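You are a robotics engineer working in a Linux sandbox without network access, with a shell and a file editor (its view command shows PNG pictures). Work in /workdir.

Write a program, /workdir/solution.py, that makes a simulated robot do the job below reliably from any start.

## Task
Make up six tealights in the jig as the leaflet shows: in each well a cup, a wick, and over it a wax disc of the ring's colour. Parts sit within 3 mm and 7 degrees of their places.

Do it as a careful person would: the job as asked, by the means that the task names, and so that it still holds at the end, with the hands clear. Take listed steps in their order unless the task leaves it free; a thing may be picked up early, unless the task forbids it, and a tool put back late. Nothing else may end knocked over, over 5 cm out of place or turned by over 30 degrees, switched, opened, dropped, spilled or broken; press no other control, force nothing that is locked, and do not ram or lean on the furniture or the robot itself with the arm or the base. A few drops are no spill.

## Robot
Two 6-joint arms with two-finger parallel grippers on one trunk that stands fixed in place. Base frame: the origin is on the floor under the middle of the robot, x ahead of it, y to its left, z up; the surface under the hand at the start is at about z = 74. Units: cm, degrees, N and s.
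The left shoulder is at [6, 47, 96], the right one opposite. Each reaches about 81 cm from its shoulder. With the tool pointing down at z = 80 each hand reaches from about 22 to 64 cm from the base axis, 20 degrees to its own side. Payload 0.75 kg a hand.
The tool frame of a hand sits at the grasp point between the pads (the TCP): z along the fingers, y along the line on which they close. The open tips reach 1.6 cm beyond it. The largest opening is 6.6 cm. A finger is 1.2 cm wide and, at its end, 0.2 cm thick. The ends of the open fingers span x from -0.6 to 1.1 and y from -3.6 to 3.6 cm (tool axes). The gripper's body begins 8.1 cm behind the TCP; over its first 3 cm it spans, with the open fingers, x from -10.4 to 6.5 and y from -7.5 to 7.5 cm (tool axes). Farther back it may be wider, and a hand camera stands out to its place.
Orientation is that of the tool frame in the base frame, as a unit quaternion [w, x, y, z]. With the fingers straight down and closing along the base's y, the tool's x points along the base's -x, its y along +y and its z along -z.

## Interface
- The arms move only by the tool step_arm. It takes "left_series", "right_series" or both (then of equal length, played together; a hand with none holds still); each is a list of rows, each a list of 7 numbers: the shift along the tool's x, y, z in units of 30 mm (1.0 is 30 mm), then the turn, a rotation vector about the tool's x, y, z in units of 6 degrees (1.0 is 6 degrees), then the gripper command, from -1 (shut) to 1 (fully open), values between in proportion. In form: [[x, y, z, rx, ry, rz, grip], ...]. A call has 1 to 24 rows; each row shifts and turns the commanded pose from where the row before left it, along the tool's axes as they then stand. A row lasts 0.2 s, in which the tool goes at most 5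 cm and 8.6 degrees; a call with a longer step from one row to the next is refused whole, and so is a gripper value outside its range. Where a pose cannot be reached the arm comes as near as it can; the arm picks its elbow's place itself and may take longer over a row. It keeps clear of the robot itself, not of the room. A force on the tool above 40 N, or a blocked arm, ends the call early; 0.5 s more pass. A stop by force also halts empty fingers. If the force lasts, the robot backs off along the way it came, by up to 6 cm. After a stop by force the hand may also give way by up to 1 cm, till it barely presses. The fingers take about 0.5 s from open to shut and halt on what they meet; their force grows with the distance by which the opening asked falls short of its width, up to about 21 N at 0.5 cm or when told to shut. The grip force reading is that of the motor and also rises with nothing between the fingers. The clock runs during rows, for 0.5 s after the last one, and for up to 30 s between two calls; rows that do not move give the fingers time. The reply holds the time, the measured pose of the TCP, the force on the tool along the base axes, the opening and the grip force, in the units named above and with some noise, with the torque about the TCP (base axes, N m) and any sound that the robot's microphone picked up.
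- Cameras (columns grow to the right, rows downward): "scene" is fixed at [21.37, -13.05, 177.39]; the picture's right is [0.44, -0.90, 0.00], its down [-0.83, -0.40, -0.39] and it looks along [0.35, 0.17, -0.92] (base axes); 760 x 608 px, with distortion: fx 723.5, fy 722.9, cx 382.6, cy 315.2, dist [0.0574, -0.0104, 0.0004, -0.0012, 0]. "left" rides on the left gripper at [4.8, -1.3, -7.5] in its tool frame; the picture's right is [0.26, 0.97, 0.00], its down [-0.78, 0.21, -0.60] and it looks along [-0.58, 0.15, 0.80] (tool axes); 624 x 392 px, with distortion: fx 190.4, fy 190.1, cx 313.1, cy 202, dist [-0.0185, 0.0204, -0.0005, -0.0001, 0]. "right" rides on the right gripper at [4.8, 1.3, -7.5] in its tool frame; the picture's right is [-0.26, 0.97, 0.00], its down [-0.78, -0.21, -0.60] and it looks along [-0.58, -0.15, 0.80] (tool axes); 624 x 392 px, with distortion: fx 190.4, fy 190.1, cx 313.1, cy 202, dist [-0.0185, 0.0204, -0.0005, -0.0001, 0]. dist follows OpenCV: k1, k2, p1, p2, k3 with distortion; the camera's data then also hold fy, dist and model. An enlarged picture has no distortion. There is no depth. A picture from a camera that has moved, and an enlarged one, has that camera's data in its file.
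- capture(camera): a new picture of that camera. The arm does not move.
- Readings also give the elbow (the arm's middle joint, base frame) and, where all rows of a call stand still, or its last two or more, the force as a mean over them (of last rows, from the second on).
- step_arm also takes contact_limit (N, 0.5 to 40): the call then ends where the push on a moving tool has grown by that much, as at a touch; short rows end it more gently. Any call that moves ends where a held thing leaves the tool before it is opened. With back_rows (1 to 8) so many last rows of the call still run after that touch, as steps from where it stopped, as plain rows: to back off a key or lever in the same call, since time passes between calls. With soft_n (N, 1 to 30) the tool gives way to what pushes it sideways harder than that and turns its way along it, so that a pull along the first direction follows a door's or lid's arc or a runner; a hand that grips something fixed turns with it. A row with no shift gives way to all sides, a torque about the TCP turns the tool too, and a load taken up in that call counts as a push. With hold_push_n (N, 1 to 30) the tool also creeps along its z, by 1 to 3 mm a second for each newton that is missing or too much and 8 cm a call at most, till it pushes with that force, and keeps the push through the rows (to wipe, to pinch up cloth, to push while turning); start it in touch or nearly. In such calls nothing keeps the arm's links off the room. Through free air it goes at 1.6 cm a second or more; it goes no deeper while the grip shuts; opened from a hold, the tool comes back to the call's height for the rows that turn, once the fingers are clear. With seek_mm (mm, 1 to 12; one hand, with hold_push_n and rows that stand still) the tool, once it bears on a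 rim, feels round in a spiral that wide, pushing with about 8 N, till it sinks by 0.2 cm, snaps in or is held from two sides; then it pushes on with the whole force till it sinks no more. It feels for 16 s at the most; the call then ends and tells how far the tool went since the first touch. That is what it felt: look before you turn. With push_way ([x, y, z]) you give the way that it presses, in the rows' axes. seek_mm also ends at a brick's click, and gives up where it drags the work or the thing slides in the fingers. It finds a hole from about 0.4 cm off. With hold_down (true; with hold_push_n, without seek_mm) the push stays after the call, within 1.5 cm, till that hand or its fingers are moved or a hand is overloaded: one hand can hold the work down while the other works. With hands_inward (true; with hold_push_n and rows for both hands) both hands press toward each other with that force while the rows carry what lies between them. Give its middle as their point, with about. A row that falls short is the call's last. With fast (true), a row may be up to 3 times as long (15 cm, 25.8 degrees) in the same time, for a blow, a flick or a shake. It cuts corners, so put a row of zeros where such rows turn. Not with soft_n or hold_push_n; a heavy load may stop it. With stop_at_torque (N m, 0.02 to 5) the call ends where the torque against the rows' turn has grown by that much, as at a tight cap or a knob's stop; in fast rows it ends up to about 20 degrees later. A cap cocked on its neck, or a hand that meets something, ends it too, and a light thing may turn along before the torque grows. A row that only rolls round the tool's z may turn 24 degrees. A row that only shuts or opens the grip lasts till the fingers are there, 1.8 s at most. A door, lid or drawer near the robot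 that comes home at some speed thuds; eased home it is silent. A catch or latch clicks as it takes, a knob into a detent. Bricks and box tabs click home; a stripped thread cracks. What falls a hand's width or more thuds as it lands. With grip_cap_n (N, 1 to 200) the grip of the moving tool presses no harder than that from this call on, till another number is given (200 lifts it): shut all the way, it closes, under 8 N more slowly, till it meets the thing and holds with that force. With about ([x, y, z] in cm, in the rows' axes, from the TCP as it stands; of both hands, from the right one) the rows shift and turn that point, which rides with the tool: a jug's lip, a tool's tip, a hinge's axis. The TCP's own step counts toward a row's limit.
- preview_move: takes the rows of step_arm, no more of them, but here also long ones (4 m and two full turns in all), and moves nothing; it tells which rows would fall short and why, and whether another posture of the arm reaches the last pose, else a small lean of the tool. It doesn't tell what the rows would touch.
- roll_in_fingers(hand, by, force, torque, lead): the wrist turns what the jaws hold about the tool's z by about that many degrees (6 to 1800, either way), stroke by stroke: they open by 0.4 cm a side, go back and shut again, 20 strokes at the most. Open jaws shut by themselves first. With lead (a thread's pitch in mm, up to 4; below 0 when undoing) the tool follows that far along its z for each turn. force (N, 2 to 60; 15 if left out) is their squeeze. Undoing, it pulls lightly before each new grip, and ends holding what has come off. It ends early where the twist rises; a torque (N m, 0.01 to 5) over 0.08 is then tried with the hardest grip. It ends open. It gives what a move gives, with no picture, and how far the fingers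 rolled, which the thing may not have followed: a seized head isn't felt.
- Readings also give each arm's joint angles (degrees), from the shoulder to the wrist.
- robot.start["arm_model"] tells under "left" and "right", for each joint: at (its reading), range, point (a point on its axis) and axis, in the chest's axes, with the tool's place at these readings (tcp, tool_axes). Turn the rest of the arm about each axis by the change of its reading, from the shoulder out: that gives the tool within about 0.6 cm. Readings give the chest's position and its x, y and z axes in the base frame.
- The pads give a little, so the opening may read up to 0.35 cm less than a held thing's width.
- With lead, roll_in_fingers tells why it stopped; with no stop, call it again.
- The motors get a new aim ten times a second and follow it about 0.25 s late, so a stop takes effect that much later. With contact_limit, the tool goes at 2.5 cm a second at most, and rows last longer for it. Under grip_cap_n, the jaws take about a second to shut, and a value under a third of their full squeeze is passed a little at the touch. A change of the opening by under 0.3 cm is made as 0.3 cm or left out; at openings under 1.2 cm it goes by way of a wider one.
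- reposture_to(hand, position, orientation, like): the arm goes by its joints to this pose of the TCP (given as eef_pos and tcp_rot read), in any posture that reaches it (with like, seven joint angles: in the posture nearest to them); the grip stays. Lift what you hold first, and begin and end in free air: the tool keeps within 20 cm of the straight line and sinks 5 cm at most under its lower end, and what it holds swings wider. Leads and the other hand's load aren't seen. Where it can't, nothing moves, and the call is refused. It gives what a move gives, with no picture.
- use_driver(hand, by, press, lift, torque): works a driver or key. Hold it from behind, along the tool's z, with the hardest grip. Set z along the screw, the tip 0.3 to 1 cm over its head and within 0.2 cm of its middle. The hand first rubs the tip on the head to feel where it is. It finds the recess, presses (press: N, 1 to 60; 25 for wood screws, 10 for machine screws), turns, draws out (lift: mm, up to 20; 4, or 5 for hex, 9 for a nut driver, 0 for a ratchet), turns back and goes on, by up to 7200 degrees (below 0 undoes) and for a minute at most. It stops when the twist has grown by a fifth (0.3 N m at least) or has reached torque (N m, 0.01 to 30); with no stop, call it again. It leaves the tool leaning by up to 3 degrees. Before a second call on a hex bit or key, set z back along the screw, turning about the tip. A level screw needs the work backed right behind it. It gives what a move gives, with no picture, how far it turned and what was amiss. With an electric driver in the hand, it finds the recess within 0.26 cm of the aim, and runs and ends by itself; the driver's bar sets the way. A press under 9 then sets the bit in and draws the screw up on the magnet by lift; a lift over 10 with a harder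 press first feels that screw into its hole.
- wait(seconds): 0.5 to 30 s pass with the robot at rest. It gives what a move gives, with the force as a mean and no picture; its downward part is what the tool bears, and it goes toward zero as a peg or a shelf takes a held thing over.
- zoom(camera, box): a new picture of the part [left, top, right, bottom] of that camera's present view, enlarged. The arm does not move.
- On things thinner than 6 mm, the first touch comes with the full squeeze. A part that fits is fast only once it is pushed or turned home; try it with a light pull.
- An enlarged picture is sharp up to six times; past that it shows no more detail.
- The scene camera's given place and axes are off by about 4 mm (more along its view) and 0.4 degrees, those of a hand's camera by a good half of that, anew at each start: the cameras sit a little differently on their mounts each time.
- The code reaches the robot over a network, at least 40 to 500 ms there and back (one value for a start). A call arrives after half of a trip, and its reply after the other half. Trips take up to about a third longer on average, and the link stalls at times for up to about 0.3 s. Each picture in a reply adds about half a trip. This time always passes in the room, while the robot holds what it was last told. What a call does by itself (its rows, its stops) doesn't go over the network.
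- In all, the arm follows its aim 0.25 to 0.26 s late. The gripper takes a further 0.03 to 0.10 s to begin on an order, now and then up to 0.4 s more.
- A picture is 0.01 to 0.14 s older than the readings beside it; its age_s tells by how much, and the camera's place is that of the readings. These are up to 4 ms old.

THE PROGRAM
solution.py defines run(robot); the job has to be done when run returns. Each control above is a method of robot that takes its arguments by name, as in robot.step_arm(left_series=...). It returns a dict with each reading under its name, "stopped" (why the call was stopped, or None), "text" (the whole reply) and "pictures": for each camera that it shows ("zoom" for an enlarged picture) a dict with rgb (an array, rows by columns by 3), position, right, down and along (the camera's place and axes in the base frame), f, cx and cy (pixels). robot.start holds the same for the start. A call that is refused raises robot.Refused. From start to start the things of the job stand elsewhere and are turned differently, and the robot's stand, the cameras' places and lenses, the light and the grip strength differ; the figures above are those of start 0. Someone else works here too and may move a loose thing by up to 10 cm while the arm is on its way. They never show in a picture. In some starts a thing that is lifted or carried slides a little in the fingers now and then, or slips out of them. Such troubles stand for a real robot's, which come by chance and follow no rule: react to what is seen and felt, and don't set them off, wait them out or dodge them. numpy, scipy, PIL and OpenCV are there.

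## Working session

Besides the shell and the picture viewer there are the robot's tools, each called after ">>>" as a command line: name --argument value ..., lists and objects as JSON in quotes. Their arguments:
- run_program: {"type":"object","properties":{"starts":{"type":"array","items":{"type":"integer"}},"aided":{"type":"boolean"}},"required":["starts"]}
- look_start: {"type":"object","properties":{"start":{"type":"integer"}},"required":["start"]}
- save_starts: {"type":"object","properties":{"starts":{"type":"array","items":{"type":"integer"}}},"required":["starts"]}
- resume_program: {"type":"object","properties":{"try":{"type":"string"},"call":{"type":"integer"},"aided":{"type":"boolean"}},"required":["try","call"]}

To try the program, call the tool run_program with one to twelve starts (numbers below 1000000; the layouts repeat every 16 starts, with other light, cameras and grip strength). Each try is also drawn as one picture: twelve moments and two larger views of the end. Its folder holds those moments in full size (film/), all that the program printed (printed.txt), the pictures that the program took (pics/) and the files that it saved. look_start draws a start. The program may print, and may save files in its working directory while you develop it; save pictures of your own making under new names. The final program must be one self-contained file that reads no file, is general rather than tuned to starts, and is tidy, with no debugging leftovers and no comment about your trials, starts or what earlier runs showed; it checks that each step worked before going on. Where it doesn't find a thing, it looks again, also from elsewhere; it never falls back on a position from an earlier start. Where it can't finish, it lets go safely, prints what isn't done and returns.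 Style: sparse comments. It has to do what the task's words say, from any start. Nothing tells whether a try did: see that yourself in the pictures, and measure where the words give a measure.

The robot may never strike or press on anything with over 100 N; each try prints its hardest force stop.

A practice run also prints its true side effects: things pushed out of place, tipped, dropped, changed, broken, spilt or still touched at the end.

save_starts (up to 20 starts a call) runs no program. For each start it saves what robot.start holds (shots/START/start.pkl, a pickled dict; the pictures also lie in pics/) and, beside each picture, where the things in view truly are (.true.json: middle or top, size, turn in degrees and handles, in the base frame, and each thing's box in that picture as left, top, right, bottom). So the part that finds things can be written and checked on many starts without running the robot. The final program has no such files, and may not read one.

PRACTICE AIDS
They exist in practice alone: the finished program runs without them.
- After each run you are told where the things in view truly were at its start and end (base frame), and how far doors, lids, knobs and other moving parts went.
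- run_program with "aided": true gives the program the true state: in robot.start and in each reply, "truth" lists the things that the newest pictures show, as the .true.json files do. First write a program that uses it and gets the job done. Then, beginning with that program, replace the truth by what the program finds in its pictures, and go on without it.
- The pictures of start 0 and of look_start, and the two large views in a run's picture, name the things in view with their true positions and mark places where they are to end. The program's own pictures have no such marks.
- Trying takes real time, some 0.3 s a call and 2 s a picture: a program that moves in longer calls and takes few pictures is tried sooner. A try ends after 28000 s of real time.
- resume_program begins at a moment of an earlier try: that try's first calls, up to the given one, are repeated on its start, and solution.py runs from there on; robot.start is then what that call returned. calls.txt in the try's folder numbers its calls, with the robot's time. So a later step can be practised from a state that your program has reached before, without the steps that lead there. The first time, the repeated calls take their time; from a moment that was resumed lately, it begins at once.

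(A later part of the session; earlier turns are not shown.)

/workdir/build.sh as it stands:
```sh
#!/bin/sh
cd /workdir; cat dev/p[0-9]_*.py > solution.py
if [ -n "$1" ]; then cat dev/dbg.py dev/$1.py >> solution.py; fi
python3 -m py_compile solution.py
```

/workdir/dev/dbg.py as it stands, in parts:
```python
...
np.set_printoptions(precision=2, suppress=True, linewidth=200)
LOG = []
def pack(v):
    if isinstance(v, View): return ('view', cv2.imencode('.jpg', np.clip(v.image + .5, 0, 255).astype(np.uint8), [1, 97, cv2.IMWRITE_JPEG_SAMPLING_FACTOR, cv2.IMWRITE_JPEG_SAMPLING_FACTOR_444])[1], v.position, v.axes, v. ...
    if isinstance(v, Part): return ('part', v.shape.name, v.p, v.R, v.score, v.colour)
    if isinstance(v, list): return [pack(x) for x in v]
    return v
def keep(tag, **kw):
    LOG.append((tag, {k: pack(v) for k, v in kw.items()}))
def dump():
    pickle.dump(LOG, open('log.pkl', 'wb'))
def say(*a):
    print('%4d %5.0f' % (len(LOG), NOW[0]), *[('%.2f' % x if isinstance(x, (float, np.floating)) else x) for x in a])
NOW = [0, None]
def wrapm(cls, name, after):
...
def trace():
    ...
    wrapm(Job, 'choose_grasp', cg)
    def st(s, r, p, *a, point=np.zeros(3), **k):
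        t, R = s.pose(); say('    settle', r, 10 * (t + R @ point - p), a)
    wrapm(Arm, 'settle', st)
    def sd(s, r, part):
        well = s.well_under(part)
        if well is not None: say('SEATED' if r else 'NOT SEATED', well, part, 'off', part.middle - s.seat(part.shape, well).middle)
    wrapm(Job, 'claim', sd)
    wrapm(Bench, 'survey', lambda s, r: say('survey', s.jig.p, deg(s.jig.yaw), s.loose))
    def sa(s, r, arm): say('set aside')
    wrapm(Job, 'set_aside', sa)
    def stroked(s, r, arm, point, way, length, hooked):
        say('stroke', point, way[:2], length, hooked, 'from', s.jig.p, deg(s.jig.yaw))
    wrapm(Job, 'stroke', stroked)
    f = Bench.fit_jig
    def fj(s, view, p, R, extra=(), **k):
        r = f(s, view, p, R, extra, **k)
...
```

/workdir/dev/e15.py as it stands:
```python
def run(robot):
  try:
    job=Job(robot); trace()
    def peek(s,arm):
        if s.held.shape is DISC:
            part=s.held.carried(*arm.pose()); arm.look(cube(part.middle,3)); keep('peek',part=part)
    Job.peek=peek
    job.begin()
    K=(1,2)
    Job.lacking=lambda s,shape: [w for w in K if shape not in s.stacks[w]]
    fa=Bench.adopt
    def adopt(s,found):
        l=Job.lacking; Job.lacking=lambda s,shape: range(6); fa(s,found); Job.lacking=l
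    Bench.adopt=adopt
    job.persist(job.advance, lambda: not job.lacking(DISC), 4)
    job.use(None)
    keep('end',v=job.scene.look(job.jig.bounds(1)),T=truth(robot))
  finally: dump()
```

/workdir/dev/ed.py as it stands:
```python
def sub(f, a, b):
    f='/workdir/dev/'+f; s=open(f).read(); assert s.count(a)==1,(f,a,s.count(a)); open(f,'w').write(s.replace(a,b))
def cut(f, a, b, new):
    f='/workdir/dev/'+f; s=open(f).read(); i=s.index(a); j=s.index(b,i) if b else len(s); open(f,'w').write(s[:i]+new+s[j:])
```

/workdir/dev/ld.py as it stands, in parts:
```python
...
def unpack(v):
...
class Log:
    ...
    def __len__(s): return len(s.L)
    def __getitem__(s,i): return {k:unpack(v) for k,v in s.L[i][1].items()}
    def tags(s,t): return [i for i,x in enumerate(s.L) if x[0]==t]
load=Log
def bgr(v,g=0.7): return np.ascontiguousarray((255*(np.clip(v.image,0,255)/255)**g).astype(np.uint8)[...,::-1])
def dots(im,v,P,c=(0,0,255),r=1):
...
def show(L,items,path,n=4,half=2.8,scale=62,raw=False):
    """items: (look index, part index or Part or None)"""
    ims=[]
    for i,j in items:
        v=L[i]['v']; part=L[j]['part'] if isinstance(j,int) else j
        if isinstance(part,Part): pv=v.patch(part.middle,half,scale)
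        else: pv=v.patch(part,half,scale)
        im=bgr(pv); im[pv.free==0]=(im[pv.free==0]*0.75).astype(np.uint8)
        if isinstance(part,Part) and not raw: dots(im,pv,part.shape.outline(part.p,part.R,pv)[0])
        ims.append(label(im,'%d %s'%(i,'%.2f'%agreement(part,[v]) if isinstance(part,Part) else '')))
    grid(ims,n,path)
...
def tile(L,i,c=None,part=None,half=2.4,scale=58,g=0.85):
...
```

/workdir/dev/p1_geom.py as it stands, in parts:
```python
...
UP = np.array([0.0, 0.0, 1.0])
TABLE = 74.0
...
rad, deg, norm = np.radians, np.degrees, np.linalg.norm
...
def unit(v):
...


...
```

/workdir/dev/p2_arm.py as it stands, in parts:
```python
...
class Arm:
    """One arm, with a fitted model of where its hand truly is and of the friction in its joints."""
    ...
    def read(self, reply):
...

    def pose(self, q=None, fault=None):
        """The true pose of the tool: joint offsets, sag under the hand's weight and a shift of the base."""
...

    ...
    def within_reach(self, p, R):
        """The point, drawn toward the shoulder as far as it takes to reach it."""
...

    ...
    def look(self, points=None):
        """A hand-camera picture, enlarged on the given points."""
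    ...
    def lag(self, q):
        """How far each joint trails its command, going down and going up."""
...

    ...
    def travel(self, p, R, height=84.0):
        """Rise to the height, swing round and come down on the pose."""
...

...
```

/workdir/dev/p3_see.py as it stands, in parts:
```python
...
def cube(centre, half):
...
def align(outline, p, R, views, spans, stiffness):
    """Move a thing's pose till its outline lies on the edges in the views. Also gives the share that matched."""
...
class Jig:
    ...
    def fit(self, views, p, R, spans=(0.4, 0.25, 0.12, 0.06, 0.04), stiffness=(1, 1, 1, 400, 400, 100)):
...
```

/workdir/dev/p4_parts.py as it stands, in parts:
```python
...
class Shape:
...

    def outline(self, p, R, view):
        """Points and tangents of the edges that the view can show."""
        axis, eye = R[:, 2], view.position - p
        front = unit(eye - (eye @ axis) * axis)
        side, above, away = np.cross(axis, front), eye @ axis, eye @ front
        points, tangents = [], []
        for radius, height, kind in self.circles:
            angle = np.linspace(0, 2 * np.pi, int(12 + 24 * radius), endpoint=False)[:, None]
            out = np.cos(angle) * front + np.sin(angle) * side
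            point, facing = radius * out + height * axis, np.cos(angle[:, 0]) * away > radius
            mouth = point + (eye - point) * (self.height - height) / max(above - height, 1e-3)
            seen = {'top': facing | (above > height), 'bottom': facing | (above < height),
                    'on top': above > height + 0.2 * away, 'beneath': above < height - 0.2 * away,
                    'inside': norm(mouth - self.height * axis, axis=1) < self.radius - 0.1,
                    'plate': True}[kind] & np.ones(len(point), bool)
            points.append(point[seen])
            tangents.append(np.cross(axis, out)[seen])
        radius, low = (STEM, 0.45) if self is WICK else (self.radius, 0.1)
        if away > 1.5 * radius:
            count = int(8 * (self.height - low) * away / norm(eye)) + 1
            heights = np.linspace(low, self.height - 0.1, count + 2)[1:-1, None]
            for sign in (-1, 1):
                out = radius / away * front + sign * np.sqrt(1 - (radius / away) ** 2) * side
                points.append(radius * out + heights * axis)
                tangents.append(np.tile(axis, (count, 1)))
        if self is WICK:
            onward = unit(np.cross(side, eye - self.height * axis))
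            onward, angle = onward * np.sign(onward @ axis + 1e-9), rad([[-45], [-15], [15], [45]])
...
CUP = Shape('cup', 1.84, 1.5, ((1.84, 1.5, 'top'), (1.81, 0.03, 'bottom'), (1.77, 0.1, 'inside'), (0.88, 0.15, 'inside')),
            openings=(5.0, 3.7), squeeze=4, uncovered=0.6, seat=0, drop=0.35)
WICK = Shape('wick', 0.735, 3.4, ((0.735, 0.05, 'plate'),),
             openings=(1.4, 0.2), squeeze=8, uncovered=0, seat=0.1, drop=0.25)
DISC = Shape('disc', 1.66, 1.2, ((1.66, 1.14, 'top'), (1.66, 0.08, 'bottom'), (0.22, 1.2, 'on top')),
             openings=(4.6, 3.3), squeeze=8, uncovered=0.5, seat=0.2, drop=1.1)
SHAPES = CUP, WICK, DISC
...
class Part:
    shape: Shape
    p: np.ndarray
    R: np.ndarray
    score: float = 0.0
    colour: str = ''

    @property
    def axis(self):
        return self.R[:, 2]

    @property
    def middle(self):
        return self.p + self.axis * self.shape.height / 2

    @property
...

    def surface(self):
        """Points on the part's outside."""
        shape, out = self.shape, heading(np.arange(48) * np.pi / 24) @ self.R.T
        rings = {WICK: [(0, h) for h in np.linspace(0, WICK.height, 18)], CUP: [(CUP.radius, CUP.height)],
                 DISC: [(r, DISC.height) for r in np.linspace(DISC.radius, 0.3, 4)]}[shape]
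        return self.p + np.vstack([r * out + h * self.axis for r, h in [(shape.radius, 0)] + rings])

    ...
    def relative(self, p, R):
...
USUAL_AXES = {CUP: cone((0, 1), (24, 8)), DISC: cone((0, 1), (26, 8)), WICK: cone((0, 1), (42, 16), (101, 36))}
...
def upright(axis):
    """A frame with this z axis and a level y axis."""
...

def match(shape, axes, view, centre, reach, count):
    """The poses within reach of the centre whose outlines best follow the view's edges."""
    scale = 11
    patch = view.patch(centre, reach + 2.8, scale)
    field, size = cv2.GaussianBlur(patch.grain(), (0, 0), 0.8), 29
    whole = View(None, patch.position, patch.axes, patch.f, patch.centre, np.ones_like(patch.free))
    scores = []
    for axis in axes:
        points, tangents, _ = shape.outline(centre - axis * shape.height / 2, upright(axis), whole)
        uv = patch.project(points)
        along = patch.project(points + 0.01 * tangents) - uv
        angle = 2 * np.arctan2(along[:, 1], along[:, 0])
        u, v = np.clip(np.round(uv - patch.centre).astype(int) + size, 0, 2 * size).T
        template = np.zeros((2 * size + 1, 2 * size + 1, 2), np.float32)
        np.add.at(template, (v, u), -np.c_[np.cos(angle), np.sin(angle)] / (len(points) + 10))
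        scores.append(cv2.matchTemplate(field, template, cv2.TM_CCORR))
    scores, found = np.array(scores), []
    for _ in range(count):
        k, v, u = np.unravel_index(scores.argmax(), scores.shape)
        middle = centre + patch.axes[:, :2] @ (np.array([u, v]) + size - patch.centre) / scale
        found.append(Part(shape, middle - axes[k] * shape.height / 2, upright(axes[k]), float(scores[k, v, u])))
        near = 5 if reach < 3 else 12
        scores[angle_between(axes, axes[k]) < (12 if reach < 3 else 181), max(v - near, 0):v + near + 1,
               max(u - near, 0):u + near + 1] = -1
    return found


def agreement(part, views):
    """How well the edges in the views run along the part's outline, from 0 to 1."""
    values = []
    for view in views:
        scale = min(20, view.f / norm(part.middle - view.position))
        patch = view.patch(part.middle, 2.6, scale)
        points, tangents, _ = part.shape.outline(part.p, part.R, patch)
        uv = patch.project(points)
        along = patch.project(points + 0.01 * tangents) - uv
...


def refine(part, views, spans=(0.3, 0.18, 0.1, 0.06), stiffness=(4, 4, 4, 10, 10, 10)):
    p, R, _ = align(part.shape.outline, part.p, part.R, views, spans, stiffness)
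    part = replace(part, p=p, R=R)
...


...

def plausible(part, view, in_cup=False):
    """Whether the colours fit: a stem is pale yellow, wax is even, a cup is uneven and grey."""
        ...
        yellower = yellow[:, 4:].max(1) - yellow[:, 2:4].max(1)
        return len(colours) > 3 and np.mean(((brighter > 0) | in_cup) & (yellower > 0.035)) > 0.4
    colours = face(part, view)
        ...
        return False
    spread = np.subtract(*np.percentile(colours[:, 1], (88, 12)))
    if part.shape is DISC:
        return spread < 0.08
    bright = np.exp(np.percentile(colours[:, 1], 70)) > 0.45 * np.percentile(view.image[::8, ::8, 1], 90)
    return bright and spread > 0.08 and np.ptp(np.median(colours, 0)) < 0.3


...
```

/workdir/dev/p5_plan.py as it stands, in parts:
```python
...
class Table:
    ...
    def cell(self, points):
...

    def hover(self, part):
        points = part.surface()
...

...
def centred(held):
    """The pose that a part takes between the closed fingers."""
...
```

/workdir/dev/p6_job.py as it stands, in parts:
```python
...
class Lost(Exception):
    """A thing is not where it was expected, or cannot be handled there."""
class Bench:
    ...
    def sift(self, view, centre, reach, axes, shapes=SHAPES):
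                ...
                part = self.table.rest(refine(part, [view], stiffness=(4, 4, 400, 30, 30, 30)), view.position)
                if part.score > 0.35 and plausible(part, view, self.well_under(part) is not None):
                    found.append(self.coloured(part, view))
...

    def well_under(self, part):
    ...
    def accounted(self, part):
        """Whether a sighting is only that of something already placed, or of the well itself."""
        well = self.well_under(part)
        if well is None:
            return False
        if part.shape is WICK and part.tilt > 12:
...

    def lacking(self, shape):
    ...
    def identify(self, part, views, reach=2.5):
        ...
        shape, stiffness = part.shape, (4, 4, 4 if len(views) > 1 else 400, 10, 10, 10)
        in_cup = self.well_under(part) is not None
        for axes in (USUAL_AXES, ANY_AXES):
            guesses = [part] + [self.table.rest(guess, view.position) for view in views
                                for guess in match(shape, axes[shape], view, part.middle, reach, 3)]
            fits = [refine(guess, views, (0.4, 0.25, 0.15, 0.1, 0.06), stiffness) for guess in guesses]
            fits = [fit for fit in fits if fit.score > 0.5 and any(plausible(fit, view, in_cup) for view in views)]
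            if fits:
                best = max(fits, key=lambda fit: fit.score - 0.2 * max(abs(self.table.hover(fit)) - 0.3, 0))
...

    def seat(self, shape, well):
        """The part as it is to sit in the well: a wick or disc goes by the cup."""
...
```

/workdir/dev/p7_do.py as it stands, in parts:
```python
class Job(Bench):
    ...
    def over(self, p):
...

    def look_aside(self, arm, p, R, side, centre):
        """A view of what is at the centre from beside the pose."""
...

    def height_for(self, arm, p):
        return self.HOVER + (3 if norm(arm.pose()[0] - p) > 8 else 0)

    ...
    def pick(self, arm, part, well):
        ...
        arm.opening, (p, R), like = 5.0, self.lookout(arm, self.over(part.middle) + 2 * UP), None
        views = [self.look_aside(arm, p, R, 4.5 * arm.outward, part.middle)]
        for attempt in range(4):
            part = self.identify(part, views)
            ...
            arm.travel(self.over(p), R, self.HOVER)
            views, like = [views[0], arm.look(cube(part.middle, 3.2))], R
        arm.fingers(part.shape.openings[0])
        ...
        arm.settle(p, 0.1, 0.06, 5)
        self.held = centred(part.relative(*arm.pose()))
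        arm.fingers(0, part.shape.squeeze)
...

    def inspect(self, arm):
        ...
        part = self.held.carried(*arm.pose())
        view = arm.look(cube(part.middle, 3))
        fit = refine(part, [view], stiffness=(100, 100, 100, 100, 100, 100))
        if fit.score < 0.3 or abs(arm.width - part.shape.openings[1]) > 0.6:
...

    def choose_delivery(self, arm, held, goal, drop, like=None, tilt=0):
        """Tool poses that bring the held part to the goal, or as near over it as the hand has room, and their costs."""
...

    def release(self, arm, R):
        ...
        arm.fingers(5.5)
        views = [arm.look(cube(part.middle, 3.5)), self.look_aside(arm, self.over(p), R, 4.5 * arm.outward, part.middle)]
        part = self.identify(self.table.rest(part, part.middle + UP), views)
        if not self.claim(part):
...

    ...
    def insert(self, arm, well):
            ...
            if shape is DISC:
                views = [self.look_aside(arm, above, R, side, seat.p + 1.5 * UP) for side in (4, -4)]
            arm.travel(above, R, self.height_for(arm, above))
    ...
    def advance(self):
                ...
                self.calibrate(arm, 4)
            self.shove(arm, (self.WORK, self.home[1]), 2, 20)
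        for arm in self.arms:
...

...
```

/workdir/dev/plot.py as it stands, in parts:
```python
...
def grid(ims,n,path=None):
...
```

View /tmp/o.png

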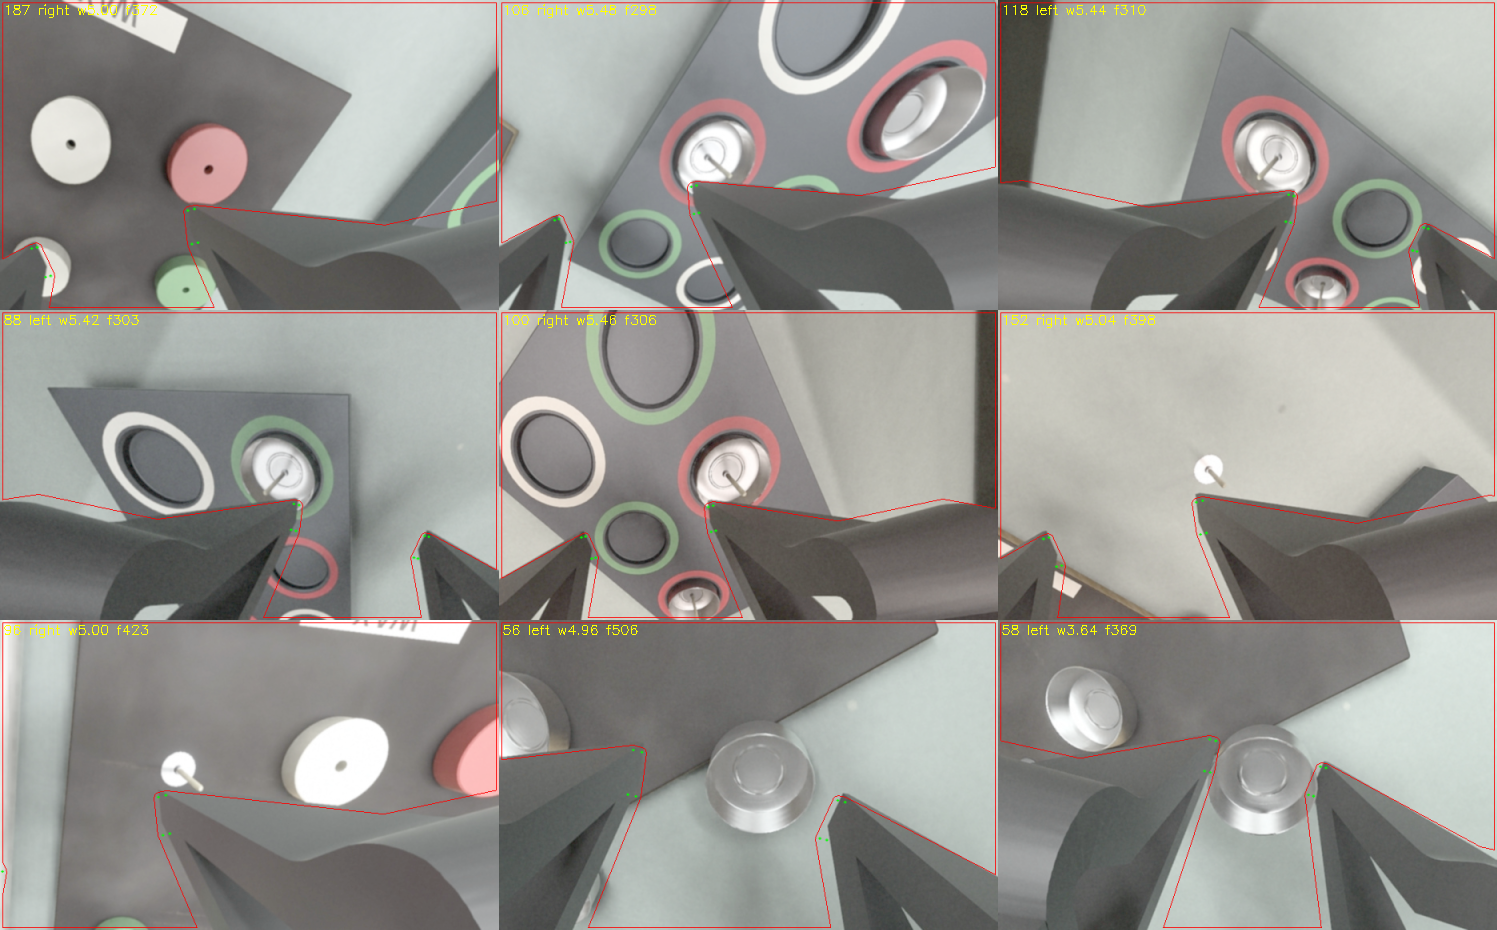

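```bash
cd /workdir && grep -n -i "stop" runs/022_start1/calls.txt | cut -c1-300 | head; sed -n 60,75p runs/022_start1/calls.txt | cut -c1-200; python3 - <<'EOF'
exec(open('/workdir/dev/ed.py').read())
sub('p4_parts.py','''    def outline(self, p, R, view):
        """Points and tangents of the edges that the view can show."""
        axis, eye = R[:, 2], view.position - p
''','''    def outline(self, p, R, view, in_cup=False):
        """Points and tangents of the edges that the view can show; the foot of a part is lost in a shiny cup."""
        axis, eye = R[:, 2], view.position - p
        footless = in_cup and axis[2] > 0.96
''')
sub('p4_parts.py',"'plate': True}[kind] & np.ones(len(point), bool)","'plate': True}[kind] & np.full(len(point), height > 1 or not footless)")
sub('p4_parts.py',"        if away > 1.5 * radius:\n","        if away > 1.5 * radius and not (footless and self is DISC):\n")
sub('p4_parts.py',"    colour: str = ''\n","    colour: str = ''\n    in_cup: bool = False\n")
sub('p4_parts.py',"    def surface(self):","    def outline(self, p, R, view):\n        return self.shape.outline(p, R, view, self.in_cup)\n\n    def surface(self):")
sub('p4_parts.py',"part.shape.outline(part.p, part.R, patch)","part.outline(part.p, part.R, patch)")
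sub('p4_parts.py',"align(part.shape.outline,","align(part.outline,")
sub('p4_parts.py',"def match(shape, axes, view, centre, reach, count):","def match(shape, axes, view, centre, reach, count, in_cup=False):")
sub('p4_parts.py',"upright(axis), whole)","upright(axis), whole, in_cup)")
sub('p4_parts.py',"upright(axes[k]), float(scores[k, v, u])))","upright(axes[k]), scores[k, v, u], '', in_cup))")
sub('p4_parts.py',"def plausible(part, view, in_cup=False):","def plausible(part, view, on_mat):")
sub('p4_parts.py',"((brighter > 0) | in_cup)","((brighter > 0) | (not on_mat))")
sub('p4_parts.py','''    spread = np.subtract(*np.percentile(colours[:, 1], (88, 12)))
    if part.shape is DISC:
        return spread < 0.08
''','''    spread = np.subtract(*np.percentile(colours[:, 1], (88, 12)))
    if part.shape is DISC:
        return spread < (0.08 if view.tool is None else 0.25)
''')
sub('p6_job.py',"plausible(part, view, self.well_under(part) is not None)","plausible(part, view, self.table.on_mat(part))")
sub('p6_job.py',"        in_cup = self.well_under(part) is not None\n","        well = self.well_under(part)\n        part = replace(part, in_cup=well is not None and CUP in self.stacks[well] and shape is not CUP)\n")
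sub('p6_job.py',"part.middle, reach, 3)]","part.middle, reach, 3, part.in_cup)]")
sub('p6_job.py',"            fits = [fit for fit in fits if fit.score > 0.5 and any(plausible(fit, view, in_cup) for view in views)]","            fits = [fit for fit in fits\n                    if fit.score > 0.5 and any(plausible(fit, view, self.table.on_mat(fit)) for view in views)]")
sub('p5_plan.py',"    def hover(self, part):","    def on_mat(self, part):\n        return self.sure[self.cell(part.middle)] > TABLE\n\n    def hover(self, part):")
sub('p7_do.py',"self.held = centred(part.relative(*arm.pose()))","self.held = centred(replace(part, in_cup=False).relative(*arm.pose()))")
sub('ld.py',"dots(im,pv,part.shape.outline(part.p,part.R,pv)[0])\n    return","dots(im,pv,part.outline(part.p,part.R,pv)[0])\n    return")
sub('ld.py',"    def __getitem__(s,i): return {k:unpack(v) for k,v in s.L[i][1].items()}","    def __getitem__(s,i):\n        d={k:unpack(v) for k,v in s.L[i][1].items()}\n        if 'tool' in d: d['v'].tool=d['tool']\n        return d")
sub('ld.py',"*v[2:])\n","*v[2:])\n")
sub('dbg.py',"v.score, v.colour)","v.score, v.colour, v.in_cup)")
EOF
cat > /tmp/a.py <<'EOF'
exec(open('/workdir/dev/ld.py').read())
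A,B,C,D=load('022_start4'),load('022_start0'),load('022_start1'),load('020_start4')
ims=[]
for L,ii,c in ((A,(105,106),(34.9,-4.11)),(A,(117,118),(27.47,1.51)),(B,(87,88),(31.26,8.12)),(C,(99,100),(29.64,1.88)),(C,(87,88),(35.89,8.73)),(D,(82,83),(27.05,1.74))):
    vs=[L[i]['v'] for i in ii]
    g=Part(WICK,np.array([*c,75.65]),np.eye(3),in_cup=True)
    f=refine(g,vs,(0.4, 0.25, 0.15, 0.1, 0.06),(4,4,4,10,10,10))
    alts=[refine(x,vs,(0.4, 0.25, 0.15, 0.1, 0.06),(4,4,4,10,10,10)) for v in vs for x in match(WICK,USUAL_AXES[WICK],v,g.middle,2.5,3,True)]
    print(f,f.p-g.p,'tip',f.p+3.4*f.axis-g.p,[plausible(f,v,False) for v in vs],[(round(a.score,2),int(a.tilt)) for a in alts])
    ims+=[tile(L,i,part=f,half=1.8,scale=64) for i in ii]
grid(ims,6,'/tmp/o.png')
print('held')
for L in (A,B,C,D):
    for j in L.tags('held'):
        h=L[j]['part']
        if h.shape is WICK:
            v=L[j-1]['v']; R=v.tool[1]
            out=[]
            for d in ([0,0,0],[.15,0,0],[-.15,0,0],[.3,0,0],[-.3,0,0]):
                x=replace(h,p=h.p+R@d); p,RR,q=align(x.outline,x.p,x.R,[v],(0.06,),(1e5,)*6); out.append((round(agreement(x,[v]),2),round(q,2)))
            print(j,out)
EOF
python3 /tmp/a.py | sed 's/np.float64//g'
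```

```text
60 135.9 s step_arm
61 138.0 s step_arm
62 140.8 s step_arm
63 142.8 s step_arm
64 143.1 s zoom
65 146.3 s step_arm
66 148.8 s step_arm
67 151.8 s step_arm
68 154.3 s step_arm
69 157.1 s step_arm
70 157.4 s zoom
71 161.9 s step_arm
72 162.2 s zoom
73 162.9 s zoom
74 166.9 s step_arm
75 167.2 s zoom
<wick [34.92 -4.12 75.72] t1@-149 s0.65> [ 0.02 -0.01  0.07] tip [-0.02 -0.03  3.47] [np.True_, np.True_] [(0.36, 105), (0.05, 4), (0.35, 106), (0.65, 0), (0.12, 2), (0.34, 102)]
<wick [27.44  1.5  75.74] t0@-42 s0.50> [-0.03 -0.01  0.09] tip [-0.02 -0.02  3.49] [np.True_, np.True_] [(0.24, 105), (0.42, 105), (0.38, 97), (0.4, 100), (0.34, 95), (0.27, 4)]
<wick [31.28  8.05 75.67] t0@-9 s0.52> [ 0.02 -0.07  0.02] tip [ 0.03 -0.07  3.42] [np.True_, np.True_] [(0.24, 1), (0.3, 105), (0.26, 102), (0.31, 7), (0.52, 0), (0.3, 100)]
<wick [29.6   1.92 75.69] t0@172 s0.53> [-0.04  0.04  0.04] tip [-0.04  0.04  3.44] [np.True_, np.True_] [(0.34, 103), (0.26, 1), (0.29, 9), (0.16, 1), (0.37, 102), (0.53, 0)]
<wick [35.89  8.7  75.63] t0@12 s0.61> [-0.   -0.03 -0.02] tip [ 0.   -0.03  3.38] [np.True_, np.True_] [(0.33, 105), (0.24, 0), (0.39, 102), (0.61, 0), (0.28, 6), (0.32, 95)]
<wick [27.08  1.73 75.61] t0@99 s0.54> [ 0.03 -0.01 -0.04] tip [0.03 0.01 3.36] [np.True_, np.True_] [(0.43, 109), (0.37, 6), (0.31, 99), (0.39, 99), (0.52, 0), (0.26, 5)]
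held
101 [(0.57, 0.77), (0.39, 0.15), (0.11, 0.12), (0.08, 0.08), (0.1, 0.15)]
104 [(0.49, 0.82), (0.04, 0.16), (0.13, 0.15), (-0.07, 0.17), (-0.01, 0.29)]
113 [(0.68, 0.85), (0.34, 0.18), (0.35, 0.11), (0.15, 0.08), (0.0, 0.06)]
116 [(0.49, 0.74), (0.14, 0.19), (0.31, 0.19), (-0.02, 0.17), (-0.01, 0.14)]
83 [(0.54, 0.82), (0.33, 0.12), (0.17, 0.18), (0.09, 0.1), (0.07, 0.08)]
86 [(0.36, 0.73), (0.07, 0.25), (0.14, 0.24), (-0.0, 0.19), (0.04, 0.13)]
114 [(0.59, 0.8), (0.29, 0.11), (0.32, 0.13), (-0.02, 0.09), (0.01, 0.07)]
83 [(0.44, 0.72), (0.13, 0.06), (0.09, 0.1), (0.04, 0.06), (0.0, 0.09)]
86 [(0.37, 0.74), (0.11, 0.11), (-0.04, 0.14), (-0.06, 0.18), (-0.09, 0.22)]
95 [(0.63, 0.8), (0.29, 0.15), (0.14, 0.14), (-0.0, 0.13), (-0.03, 0.09)]
98 [(0.36, 0.67), (0.03, 0.25), (0.18, 0.2), (-0.07, 0.21), (0.12, 0.14)]
126 [(0.64, 0.74), (0.34, 0.19), (0.32, 0.12), (0.08, 0.16), (0.05, 0.09)]
78 [(0.61, 0.73), (0.3, 0.13), (0.31, 0.11), (0.08, 0.13), (0.21, 0.15)]
81 [(0.54, 0.59), (0.26, 0.23), (0.41, 0.15), (0.13, 0.15), (0.07, 0.1)]
89 [(0.69, 0.67), (0.4, 0.12), (0.28, 0.05), (0.08, 0.09), (0.07, 0.06)]
```

View /tmp/o.png

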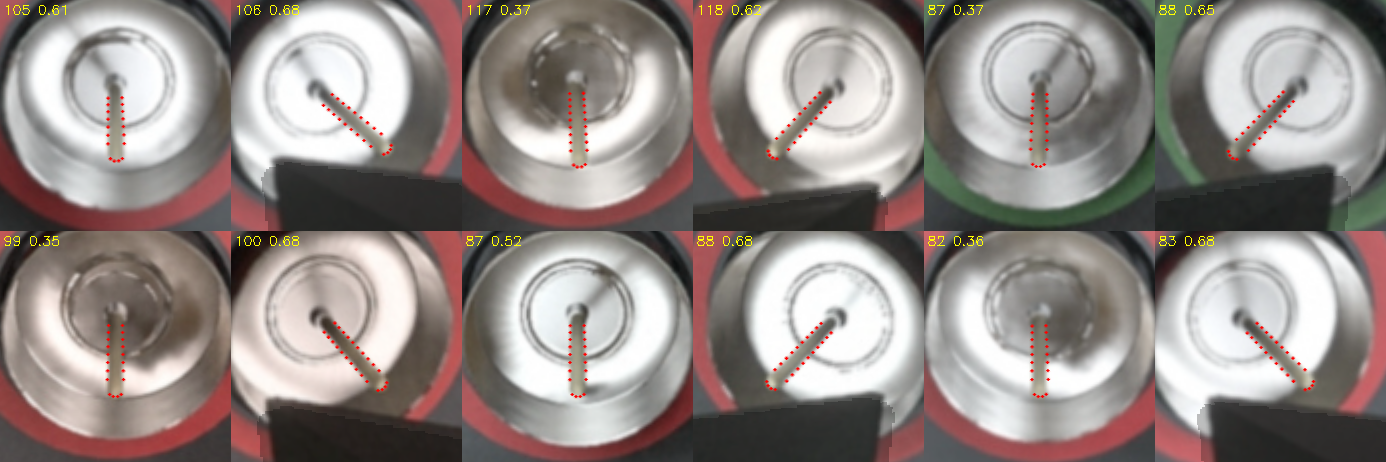

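```bash
cd /workdir && python3 - <<'EOF'
exec(open('/workdir/dev/ed.py').read())
cut('p7_do.py',"    def look_aside(","    def height_for(",'''    def look_aside(self, arm, p, R, side, centre, half):
        """A view of what is at the centre from beside the pose."""
        p = p + side * unit(R[:, 1] * [1, 1, 0]) - R[:, 0] * [1, 1, 0]
        arm.travel(arm.within_reach(p, R), R, self.height_for(arm, p))
        return arm.look(cube(centre, half))

''')
sub('p7_do.py',"(3 if norm(arm.pose()[0] - p) > 8 else 0)","(3 if norm(arm.pose()[0] - p) > 10 else 0)")
sub('p7_do.py',"4.5 * arm.outward, part.middle)]\n        for attempt","4.5 * arm.outward, part.middle, 3.5)]\n        for attempt")
sub('p7_do.py',"arm.look(cube(part.middle, 3.2))], R","arm.look(cube(part.middle, 2.5))], R")
cut('p7_do.py',"        view = arm.look(cube(part.middle, 3))\n        fit","    def choose_delivery(",'''        view = arm.look(cube(part.middle, 2))
        p, R, quality = align(part.outline, part.p, part.R, [view], (0.3, 0.18, 0.1, 0.06), [100] * 3 + [2000] * 3)
        if quality < 0.4 or abs(arm.width - part.shape.openings[1]) > 0.6:
            raise Lost(f'the {part.shape.name} is not in the fingers as it was')
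        self.held = replace(part, p=p, R=R, score=quality).relative(*arm.pose())

''')
sub('p7_do.py',"        views = [arm.look(cube(part.middle, 3.5)), self.look_aside(arm, self.over(p), R, 4.5 * arm.outward, part.middle)]\n",
 "        views = [self.look_aside(arm, self.over(p), R, side, part.middle, 2.6) for side in (4, -4)]\n")
sub('p7_do.py',"side, seat.p + 1.5 * UP) for side","side, seat.p + 1.5 * UP, 2) for side")
sub('p7_do.py',"self.home[1]), 2, 20)","self.home[1]), 2.6, 20)")
sub('p6_job.py',"if fit.score > 0.5 and any","if fit.score > 0.45 and any")
s=open('/workdir/dev/dbg.py').read()
s=s.replace("""    wrapm(Bench, 'survey', lambda s, r: say('survey', s.jig.p, deg(s.jig.yaw), s.loose))""",
"""    def sv(s, r):
        say('survey', s.jig.p, deg(s.jig.yaw), [sum(p.shape is h and p.score > .5 for p in s.loose) for h in SHAPES], [len(s.lacking(h)) for h in SHAPES])
        keep('survey', loose=s.loose, jig=(s.jig.p, s.jig.R), colours=s.colours, white=s.white)
        if not any(t == 'table' for t, _ in LOG): keep('table', floor=s.table.floor.astype('f4'), fixed=s.table.fixed.astype('f4'), back=s.table.back)
    wrapm(Bench, 'survey', sv)
    fs = Arm.send
    def send(s, commands, **k):
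        try: fs(s, commands, **k)
        except Stopped as e: say('STOPPED', e); raise
        finally: SENDS.append((len(LOG), s.side, len(commands), s.aim, s.command, s.q, s.lag(s.q), NOW[1][s.side + '_ft_force']))
    Arm.send = send""")
s=s.replace("LOG = []","LOG = []; SENDS = []").replace("def dump():\n","def dump():\n    keep('sends', s=tuple(SENDS))\n")
s+='''
def summary(job):
    print('\\n'.join(['.' * 90] * 12))
    print('t %.0f' % NOW[0], 'placed', len(job.placed), 'events:', '; '.join(EVENTS)[:800])
EVENTS = []
_print = print
def print(*a):
    if len(a) == 1 and (isinstance(a[0], Exception) or str(a[0]).startswith('Not done')): EVENTS.append('%d %s' % (len(LOG), a[0]))
    if any(isinstance(x, str) and x in ('NOT SEATED', 'STOPPED', 'set aside') for x in a): EVENTS.append('%d %s' % (len(LOG), a[1]))
    _print(*a)
'''
open('/workdir/dev/dbg.py','w').write(s)
for e in('e14','e15'): sub(e+'.py',"  finally: dump()","    summary(job)\n  finally: dump()")
EOF
sed -i "s/'\\\\n'.join(\['.' \* 90\] \* 12)/' ' * 2000/" dev/dbg.py; grep -n "2000" dev/dbg.py; ./build.sh e15
```

```text
80:    print(' ' * 2000)
```

>>> run_program --starts '[4,1]'

```text
start 4: the program ran to its end; ended at 674 s after 397 calls; force stops 0; side effects: none; picture: runs/023_start4/film.png
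truly, at the start (base frame, cm): tealight jig middle [46.2, -2.8, 75.1], turned -2.0 degrees; tealight cup middle [48.0, 40.9, 75.4], turned 144.0 degrees; wick middle [68.6, 37.9, 75.7], turned 162.0 degrees; cream wax disc middle [54.7, -23.2, 75.5], turned -88.0 degrees; tealight cup middle [47.3, 29.0, 75.6], turned 90.0 degrees; wick middle [62.8, 16.6, 75.7], turned 167.0 degrees; red wax disc middle [46.2, -17.4, 75.5], turned -167.0 degrees; tealight cup middle [47.3, 22.0, 75.6], turned 90.0 degrees; wick middle [59.3, 34.1, 76.6], turned 164.0 degrees; green wax disc middle [58.7, -30.1, 75.5], turned 114.0 degrees; tealight cup middle [64.2, 34.3, 75.6], turned 73.0 degrees; wick middle [62.5, -25.5, 76.6], turned -175.0 degrees; red wax disc middle [67.3, -32.3, 75.5], turned -131.0 degrees; tealight cup middle [60.0, 28.1, 75.6], turned -16.0 degrees; wick middle [48.8, -29.6, 76.6], turned -155.0 degrees; green wax disc middle [52.6, -14.8, 75.5], turned 112.0 degrees
truly, at the end (base frame, cm): tealight jig middle [34.4, -0.4, 75.1], turned 8.0 degrees; tealight cup middle [27.5, 2.0, 76.3], turned 30.0 degrees; wick middle [68.6, 37.9, 75.7], turned 162.0 degrees; cream wax disc middle [54.7, -23.2, 75.5], turned -88.0 degrees; tealight cup middle [34.8, -3.7, 76.3], turned 44.0 degrees; wick middle [62.8, 16.6, 75.7], turned 167.0 degrees; red wax disc middle [34.8, -3.8, 76.3], turned -151.0 degrees; tealight cup middle [47.3, 22.0, 75.6], turned 90.0 degrees; wick middle [27.5, 2.0, 77.4], turned 98.0 degrees; green wax disc middle [58.7, -30.1, 75.5], turned 114.0 degrees; tealight cup middle [64.2, 34.3, 75.6], turned 73.0 degrees; wick middle [62.5, -25.5, 76.6], turned -175.0 degrees; red wax disc middle [27.5, 2.0, 76.3], turned -60.0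 degrees; tealight cup middle [60.0, 28.1, 75.6], turned -16.0 degrees; wick middle [34.9, -3.8, 77.4], turned -116.0 degrees; green wax disc middle [52.6, -14.8, 75.5], turned 112.0 degrees
0.12 0.03]
 203   634   ident <rdisc [27.14  1.91 75.8 ] t2@106 s0.79> hover 0.20
no room to grip the disc
 224   642 survey [34.   -0.49 76.2 ] 7.76 [np.int64(4), np.int64(6), np.int64(5)] [0, 0, 1]
 226   669   ident <rdisc [27.13  1.82 75.65] t4@86 s0.80> hover -0.02
no room to grip the disc
                                                                                                                                                                                                                                                                                                                                                                                                                                                                                                                                                                                                                                                                                                                                                                                                                                                                                                                                                                                                                                                                                                                                                                                                                                                                                                                                                                                                                                                                                                                                                                                                                                                                                                                                                                                                                                                                                                                                                                                         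                                                                                       
t 674 placed 5 events: 94 the wick is not in the fingers as it was; 97 set aside; 158 the disc is not in the fingers as it was; 202 NOT SEATED; 204 no room to grip the disc; 227 no room to grip the disc

start 1: the program ran to its end; ended at 857 s after 444 calls; force stops 0; side effects: none; picture: runs/023_start1/film.png
truly, at the start (base frame, cm): tealight jig middle [53.5, 3.0, 75.1], turned -90.0 degrees; tealight cup middle [48.4, 41.4, 75.3], turned -42.0 degrees; wick middle [68.5, 18.9, 75.7], turned 135.0 degrees; cream wax disc middle [66.9, -20.2, 75.5], turned -146.0 degrees; tealight cup middle [40.5, 17.5, 75.3], turned 85.0 degrees; wick middle [49.0, 21.9, 76.6], turned -37.0 degrees; red wax disc middle [55.4, -11.3, 75.3], turned 118.0 degrees; tealight cup middle [58.7, 41.4, 75.3], turned 176.0 degrees; wick middle [61.7, 36.2, 76.6], turned -13.0 degrees; green wax disc middle [54.5, -30.0, 75.5], turned -90.0 degrees; tealight cup middle [67.3, 39.4, 75.6], turned -118.0 degrees; wick middle [49.6, -13.9, 76.6], turned 137.0 degrees; red wax disc middle [41.4, -11.5, 75.2], turned -23.0 degrees; tealight cup middle [55.6, 35.5, 75.6], turned 101.0 degrees; wick middle [57.3, -23.1, 76.6], turned 32.0 degrees; green wax disc middle [67.5, -10.6, 75.1], turned -51.0 degrees
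truly, at the end (base frame, cm): tealight jig middle [33.3, 0.0, 75.1], turned -85.0 degrees; tealight cup middle [36.0, 6.9, 76.3], turned -142.0 degrees; wick middle [68.5, 18.9, 75.7], turned 135.0 degrees; cream wax disc middle [66.9, -20.2, 75.5], turned -146.0 degrees; tealight cup middle [30.0, -0.2, 76.3], turned 82.0 degrees; wick middle [36.0, 7.0, 77.4], turned -69.0 degrees; red wax disc middle [36.0, 7.0, 76.3], turned 121.0 degrees; tealight cup middle [58.7, 41.4, 75.3], turned 176.0 degrees; wick middle [61.7, 36.2, 76.6], turned -14.0 degrees; green wax disc middle [54.5, -30.0, 75.5], turned -90.0 degrees; tealight cup middle [67.3, 39.4, 75.6], turned -118.0 degrees; wick middle [49.6, -13.9, 76.6], turned 137.0 degrees; red wax disc middle [30.0, -0.2, 76.3], turned -58.0 degrees; tealight cup middle [55.6, 35.5, 75.6], turned 101.0 degrees; wick middle [57.3, -23.1, 76.6], turned 32.0 degrees; green wax disc middle [67.5, -10.6, 75.1], turned -51.0 degrees
p.int64(4)] [0, 0, 1]
 222   808   ident <rdisc [36.31  7.43 75.63] t4@82 s0.79> hover -0.03
no room to grip the disc
 243   816 survey [33.65  0.62 76.2 ] -84.68 [np.int64(4), np.int64(6), np.int64(4)] [0, 0, 1]
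 245   850   ident <rdisc [36.32  7.44 75.63] t4@86 s0.80> hover -0.04
no room to grip the disc
                                                                                                                                                                                                                                                                                                                                                                                                                                                                                                                                                                                                                                                                                                                                                                                                                                                                                                                                                                                                                                                                                                                                                                                                                                                                                                                                                                                                                                                                                                                                                                                                                                                                                                                                                                                                                                                                                                                                                                                                                                                                                
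t 856 placed 5 events: 84 the wick is not in the fingers as it was; 87 set aside; 177 no disc there; 200 no room to grip the disc; 223 no room to grip the disc; 246 no room to grip the disc
```

```bash
cd /workdir; for s in 4 1; do echo == $s; awk '/disc/{f=1} f' runs/023_start$s/printed.txt | cut -c1-130 | grep -v "^   *$\|^t " | head -42; done; grep -B6 "wick is not" runs/023_start[41]/printed.txt -h | grep -v "^t "| cut -c1-130
```

```text
== 4
 131   485   ident <rdisc [ 45.79 -17.28  74.9 ] t6@-104 s0.90> hover -0.18
 132   485   grasp right tilt 4 beta 8 [-0.19 -0.    2.16] q [ 34.  34. -66.   6.  61. -13.] room [0.46]
 133   487   ident <rdisc [ 45.78 -17.38  75.07] t4@-126 s0.91> hover 0.05
 134   487   grasp right tilt 4 beta 0 [-0.  -0.   2.1] q [ 34.  38. -73.   5.  51.  -5.] room [0.37]
 134   492     settle True [-0.48  0.1  -0.07] (0.1, 0.06, 5)
 135   497   held [0.02 0.03 2.12] beta 0 d [0.06 0.03 0.03] 0.3 deg s0.45 w 3.29
 139   504   jig d [ 0.    0.04 -0.01] -0.03 deg q0.58
 140   504   held [0.04 0.04 2.13] beta 0 d [0.02 0.01 0.01] 0.4 deg s0.53 w 3.29
 141   504   ident <wick [34.44 -3.81 75.74] t0@-31 s0.55> hover 0.19
 142   504 SEATED 2 <wick [34.44 -3.81 75.74] t0@-31 s0.55> off [ 0.02 -0.05  0.09]
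 142   509     settle True [-0.19  0.07 -0.44] (0.04, 0.1)
 144   510     settle True [0.37 0.37 0.03] (0.3, 0.5)
 146   512     settle True [0.37 0.17 0.23] (0.06, 0.12)
 148   516     settle True [-0.48 -0.1  -0.47] (0.12, 0.08)
 152   524   ident <rdisc [34.41 -3.78 75.79] t2@-139 s0.74> hover 0.19
 153   524 SEATED 2 <rdisc [34.41 -3.78 75.79] t2@-139 s0.74> off [-0.03 -0.04  0.04]
 154   531   ident <rdisc [ 66.74 -32.43  75.08] t1@-166 s0.90> hover 0.14
 155   531   grasp right tilt 16 beta 15 [ 0.43 -0.    2.3 ] q [ 12.  19. -38.   3.  56.  -2.] room [0.4]
 156   532   ident <rdisc [ 66.74 -32.39  74.96] t1@-156 s0.87> hover 0.02
 157   532   grasp right tilt 16 beta 15 [ 0.43 -0.    2.3 ] q [ 13.  19. -38.   2.  56.   4.] room [0.41]
 157   538     settle True [-0.2  -0.45 -0.14] (0.1, 0.06, 5)
the disc is not in the fingers as it was
 178   554 survey [34.   -0.49 76.2 ] 7.76 [4, 6, 5] [0, 0, 1]
 180   585   ident <rdisc [ 66.86 -32.3   75.07] t1@-173 s0.90> hover 0.13
 181   585   grasp right tilt 16 beta 15 [ 0.43 -0.    2.3 ] q [ 13.  19. -37.   1.  57.   7.] room [0.4]
 182   587   ident <rdisc [ 66.86 -32.24  74.96] t2@-148 s0.87> hover 0.01
 183   587   grasp right tilt 16 beta 15 [ 0.43 -0.    2.3 ] q [ 13.  19. -37.  -0.  56.  13.] room [0.38]
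 183   592     settle True [ 0.24 -0.42  0.06] (0.1, 0.06, 5)
 184   596   held [0.45 0.03 2.26] beta 15 d [ 0.01  0.03 -0.04] 0.4 deg s0.87 w 3.37
 188   607   jig d [0.03 0.01 0.  ] -0.04 deg q0.62
 189   607   held [0.46 0.02 2.25] beta 15 d [ 0.01 -0.   -0.01] 0.2 deg s0.85 w 3.37
 190   607   ident <wick [27.06  1.9  75.68] t0@-66 s0.60> hover 0.13
 191   607 SEATED 1 <wick [27.06  1.9  75.68] t0@-66 s0.60> off [-0.01 -0.01  0.03]
 191   610     settle True [ 0.08 -0.17 -0.8 ] (0.04, 0.1)
 193   612     settle True [-0.4  -0.81 -0.88] (0.3, 0.5)
 195   616     settle True [-0.34  0.25 -0.69] (0.06, 0.12)
 197   618     settle True [ 0.52 -0.13  0.38] (0.12, 0.08)
 201   625   ident <rdisc [27.26  2.1  75.8 ] t10@-127 s0.75> hover -0.04
 202   625 NOT SEATED 1 <rdisc [27.26  2.1  75.8 ] t10@-127 s0.75> off [0.12 0.12 0.03]
 203   634   ident <rdisc [27.14  1.91 75.8 ] t2@106 s0.79> hover 0.20
no room to grip the disc
 224   642 survey [34.   -0.49 76.2 ] 7.76 [np.int64(4), np.int64(6), np.int64(5)] [0, 0, 1]
== 1
 133   602   ident <rdisc [ 41.88 -11.11  74.74] t20@129 s0.87> hover 0.18
 134   602   grasp right tilt 20 beta 0 [-0.  -0.   2.1] q [ 53.  32. -65. -21.  62. -35.] room [0.3]
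 135   606   ident <rdisc [ 41.86 -11.14  74.81] t21@130 s0.86> hover 0.22
 136   606   grasp right tilt 21 beta 0 [-0.  -0.   2.1] q [ 54.  32. -65. -22.  62. -35.] room [0.29]
 136   612     settle True [ 0.23  0.12 -0.09] (0.1, 0.06, 5)
 137   616   held [0.09 0.02 2.07] beta 0 d [ 0.07  0.02 -0.02] 0.4 deg s0.83 w 3.28
 141   626   jig d [-0.01 -0.    0.01] 0.02 deg q0.72
 142   626   held [0.1  0.02 2.07] beta 1 d [ 0.01  0.   -0.01] 0.4 deg s0.84 w 3.28
 143   626   ident <wick [30.37  0.36 75.62] t0@-178 s0.57> hover 0.07
 144   626 SEATED 2 <wick [30.37  0.36 75.62] t0@-178 s0.57> off [ 0.01  0.05 -0.04]
 144   629     settle True [-0.02 -0.17  0.21] (0.04, 0.1)
 146   632     settle True [ 0.64 -0.75 -0.04] (0.3, 0.5)
 148   641     settle True [ 0.01 -0.04 -1.08] (0.06, 0.12)
 150   648     settle True [0.07 0.51 0.11] (0.12, 0.08)
 154   659   ident <rdisc [30.41  0.43 75.7 ] t4@-131 s0.75> hover 0.04
 155   659 SEATED 2 <rdisc [30.41  0.43 75.7 ] t4@-131 s0.75> off [ 0.03  0.09 -0.06]
 156   664   ident <rdisc [ 55.72 -10.93  74.74] t24@90 s0.86> hover 0.07
 157   664   grasp right tilt 16 beta 22 [ 0.66 -0.    2.32] q [ 41.  16. -31. -15.  67.  -8.] room [0.54]
 158   667   ident <rdisc [ 55.69 -10.99  74.87] t25@92 s0.85> hover 0.16
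 159   667   grasp right tilt 16 beta 22 [ 0.66 -0.    2.32] q [ 41.  16. -31. -15.  68. -10.] room [0.55]
 159   675     settle True [-0.06  0.5  -0.07] (0.1, 0.06, 5)
 160   680   held [0.63 0.02 2.27] beta 23 d [-0.07  0.02 -0.05] 0.2 deg s0.73 w 3.28
 164   690   jig d [-0.01  0.    0.02] -0.00 deg q0.85
 165   690   held [0.63 0.03 2.25] beta 22 d [ 0.01  0.02 -0.02] 0.4 deg s0.75 w 3.28
 166   690   ident <wick [36.33  7.54 75.73] t0@-141 s0.57> hover 0.18
 167   690 SEATED 1 <wick [36.33  7.54 75.73] t0@-141 s0.57> off [0.01 0.04 0.06]
 167   701     settle True [0.32 0.07 0.57] (0.04, 0.1)
 169   703     settle True [ 1.41 -0.    2.04] (0.3, 0.5)
 171   707     settle True [-0.07 -0.52 -0.73] (0.06, 0.12)
 173   712     settle True [-0.06 -0.4  -0.72] (0.12, 0.08)
no disc there
 197   731 survey [33.65  0.62 76.2 ] -84.69 [np.int64(4), np.int64(6), np.int64(5)] [0, 0, 1]
 199   765   ident <rdisc [36.33  7.46 75.63] t4@89 s0.79> hover -0.04
no room to grip the disc
 220   773 survey [33.65  0.62 76.2 ] -84.69 [np.int64(4), np.int64(6), np.int64(4)] [0, 0, 1]
 222   808   ident <rdisc [36.31  7.43 75.63] t4@82 s0.79> hover -0.03
no room to grip the disc
 243   816 survey [33.65  0.62 76.2 ] -84.68 [np.int64(4), np.int64(6), np.int64(4)] [0, 0, 1]
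 245   850   ident <rdisc [36.32  7.44 75.63] t4@86 s0.80> hover -0.04
no room to grip the disc
  79   428 SEATED 2 <cup [30.33  0.32 75.57] t1@93 s0.71> off [-0.    0.02  0.03]
  80   434   ident <wick [49.28 22.52 74.9 ] t1@114 s0.75> hover -0.00
  81   434   grasp left tilt 1 beta 0 [0.1 0.  3.6] q [-28.  37. -69.  -4.  58.  -7.] room [1.87]
  82   437   ident <wick [49.28 22.5  74.81] t0@128 s0.75> hover -0.09
  83   437   grasp left tilt 0 beta 0 [0.1 0.  3.6] q [-29.  37. -69.  -4.  58.  -5.] room [1.88]
  83   444     settle True [ 0.31 -0.23 -0.38] (0.1, 0.06, 5)
the wick is not in the fingers as it was
--
 222   808   ident <rdisc [36.31  7.43 75.63] t4@82 s0.79> hover -0.03
no room to grip the disc
 243   816 survey [33.65  0.62 76.2 ] -84.68 [np.int64(4), np.int64(6), np.int64(4)] [0, 0, 1]
 245   850   ident <rdisc [36.32  7.44 75.63] t4@86 s0.80> hover -0.04
no room to grip the disc
                                                                                                                                  
--
  89   373 SEATED 2 <wick [34.43 -3.8  75.68] t0@-18 s0.59> off [ 0.03 -0.02  0.03]
  90   384   ident <wick [58.81 34.11 74.9 ] t1@126 s0.74> hover -0.01
  91   384   grasp left tilt 1 beta 0 [0.1 0.  3.6] q [-13.  28. -51.  -2.  66.  -7.] room [1.87]
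  92   387   ident <wick [58.86 34.06 74.76] t0@-63 s0.77> hover -0.15
  93   387   grasp left tilt 0 beta 0 [0.1 0.  3.6] q [-13.  27. -50.  -1.  67.  -5.] room [1.88]
  93   393     settle True [ 0.27 -0.16  0.01] (0.1, 0.06, 5)
the wick is not in the fingers as it was
--
 203   634   ident <rdisc [27.14  1.91 75.8 ] t2@106 s0.79> hover 0.20
no room to grip the disc
 224   642 survey [34.   -0.49 76.2 ] 7.76 [np.int64(4), np.int64(6), np.int64(5)] [0, 0, 1]
 226   669   ident <rdisc [27.13  1.82 75.65] t4@86 s0.80> hover -0.02
no room to grip the disc
                                                                                                                                  
```

```bash
cd /workdir && cat > /tmp/a.py <<'EOF'
exec(open('/workdir/dev/ld.py').read())
A,C=load('023_start4'),load('023_start1')
P=lambda L,j:L[j]['part']
ims=[tile(A,132,part=P(A,133)),tile(A,134,part=P(A,135)),tile(A,139,part=P(A,140)),tile(A,142,part=P(A,143)),tile(A,146,P(A,147).middle),
tile(A,150,part=P(A,152)),tile(A,151,part=P(A,152)),tile(A,199,part=P(A,201)),tile(A,200,part=P(A,201)),tile(A,157),
tile(C,175,[36.3,7.5,76.4]),tile(C,176,[36.3,7.5,76.4]),tile(C,83),tile(A,93),tile(A,186,[27.06,1.9,77.5])]
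grid(ims,5,'/tmp/o.png')
EOF
python3 /tmp/a.py
```

```text
(no output)
```

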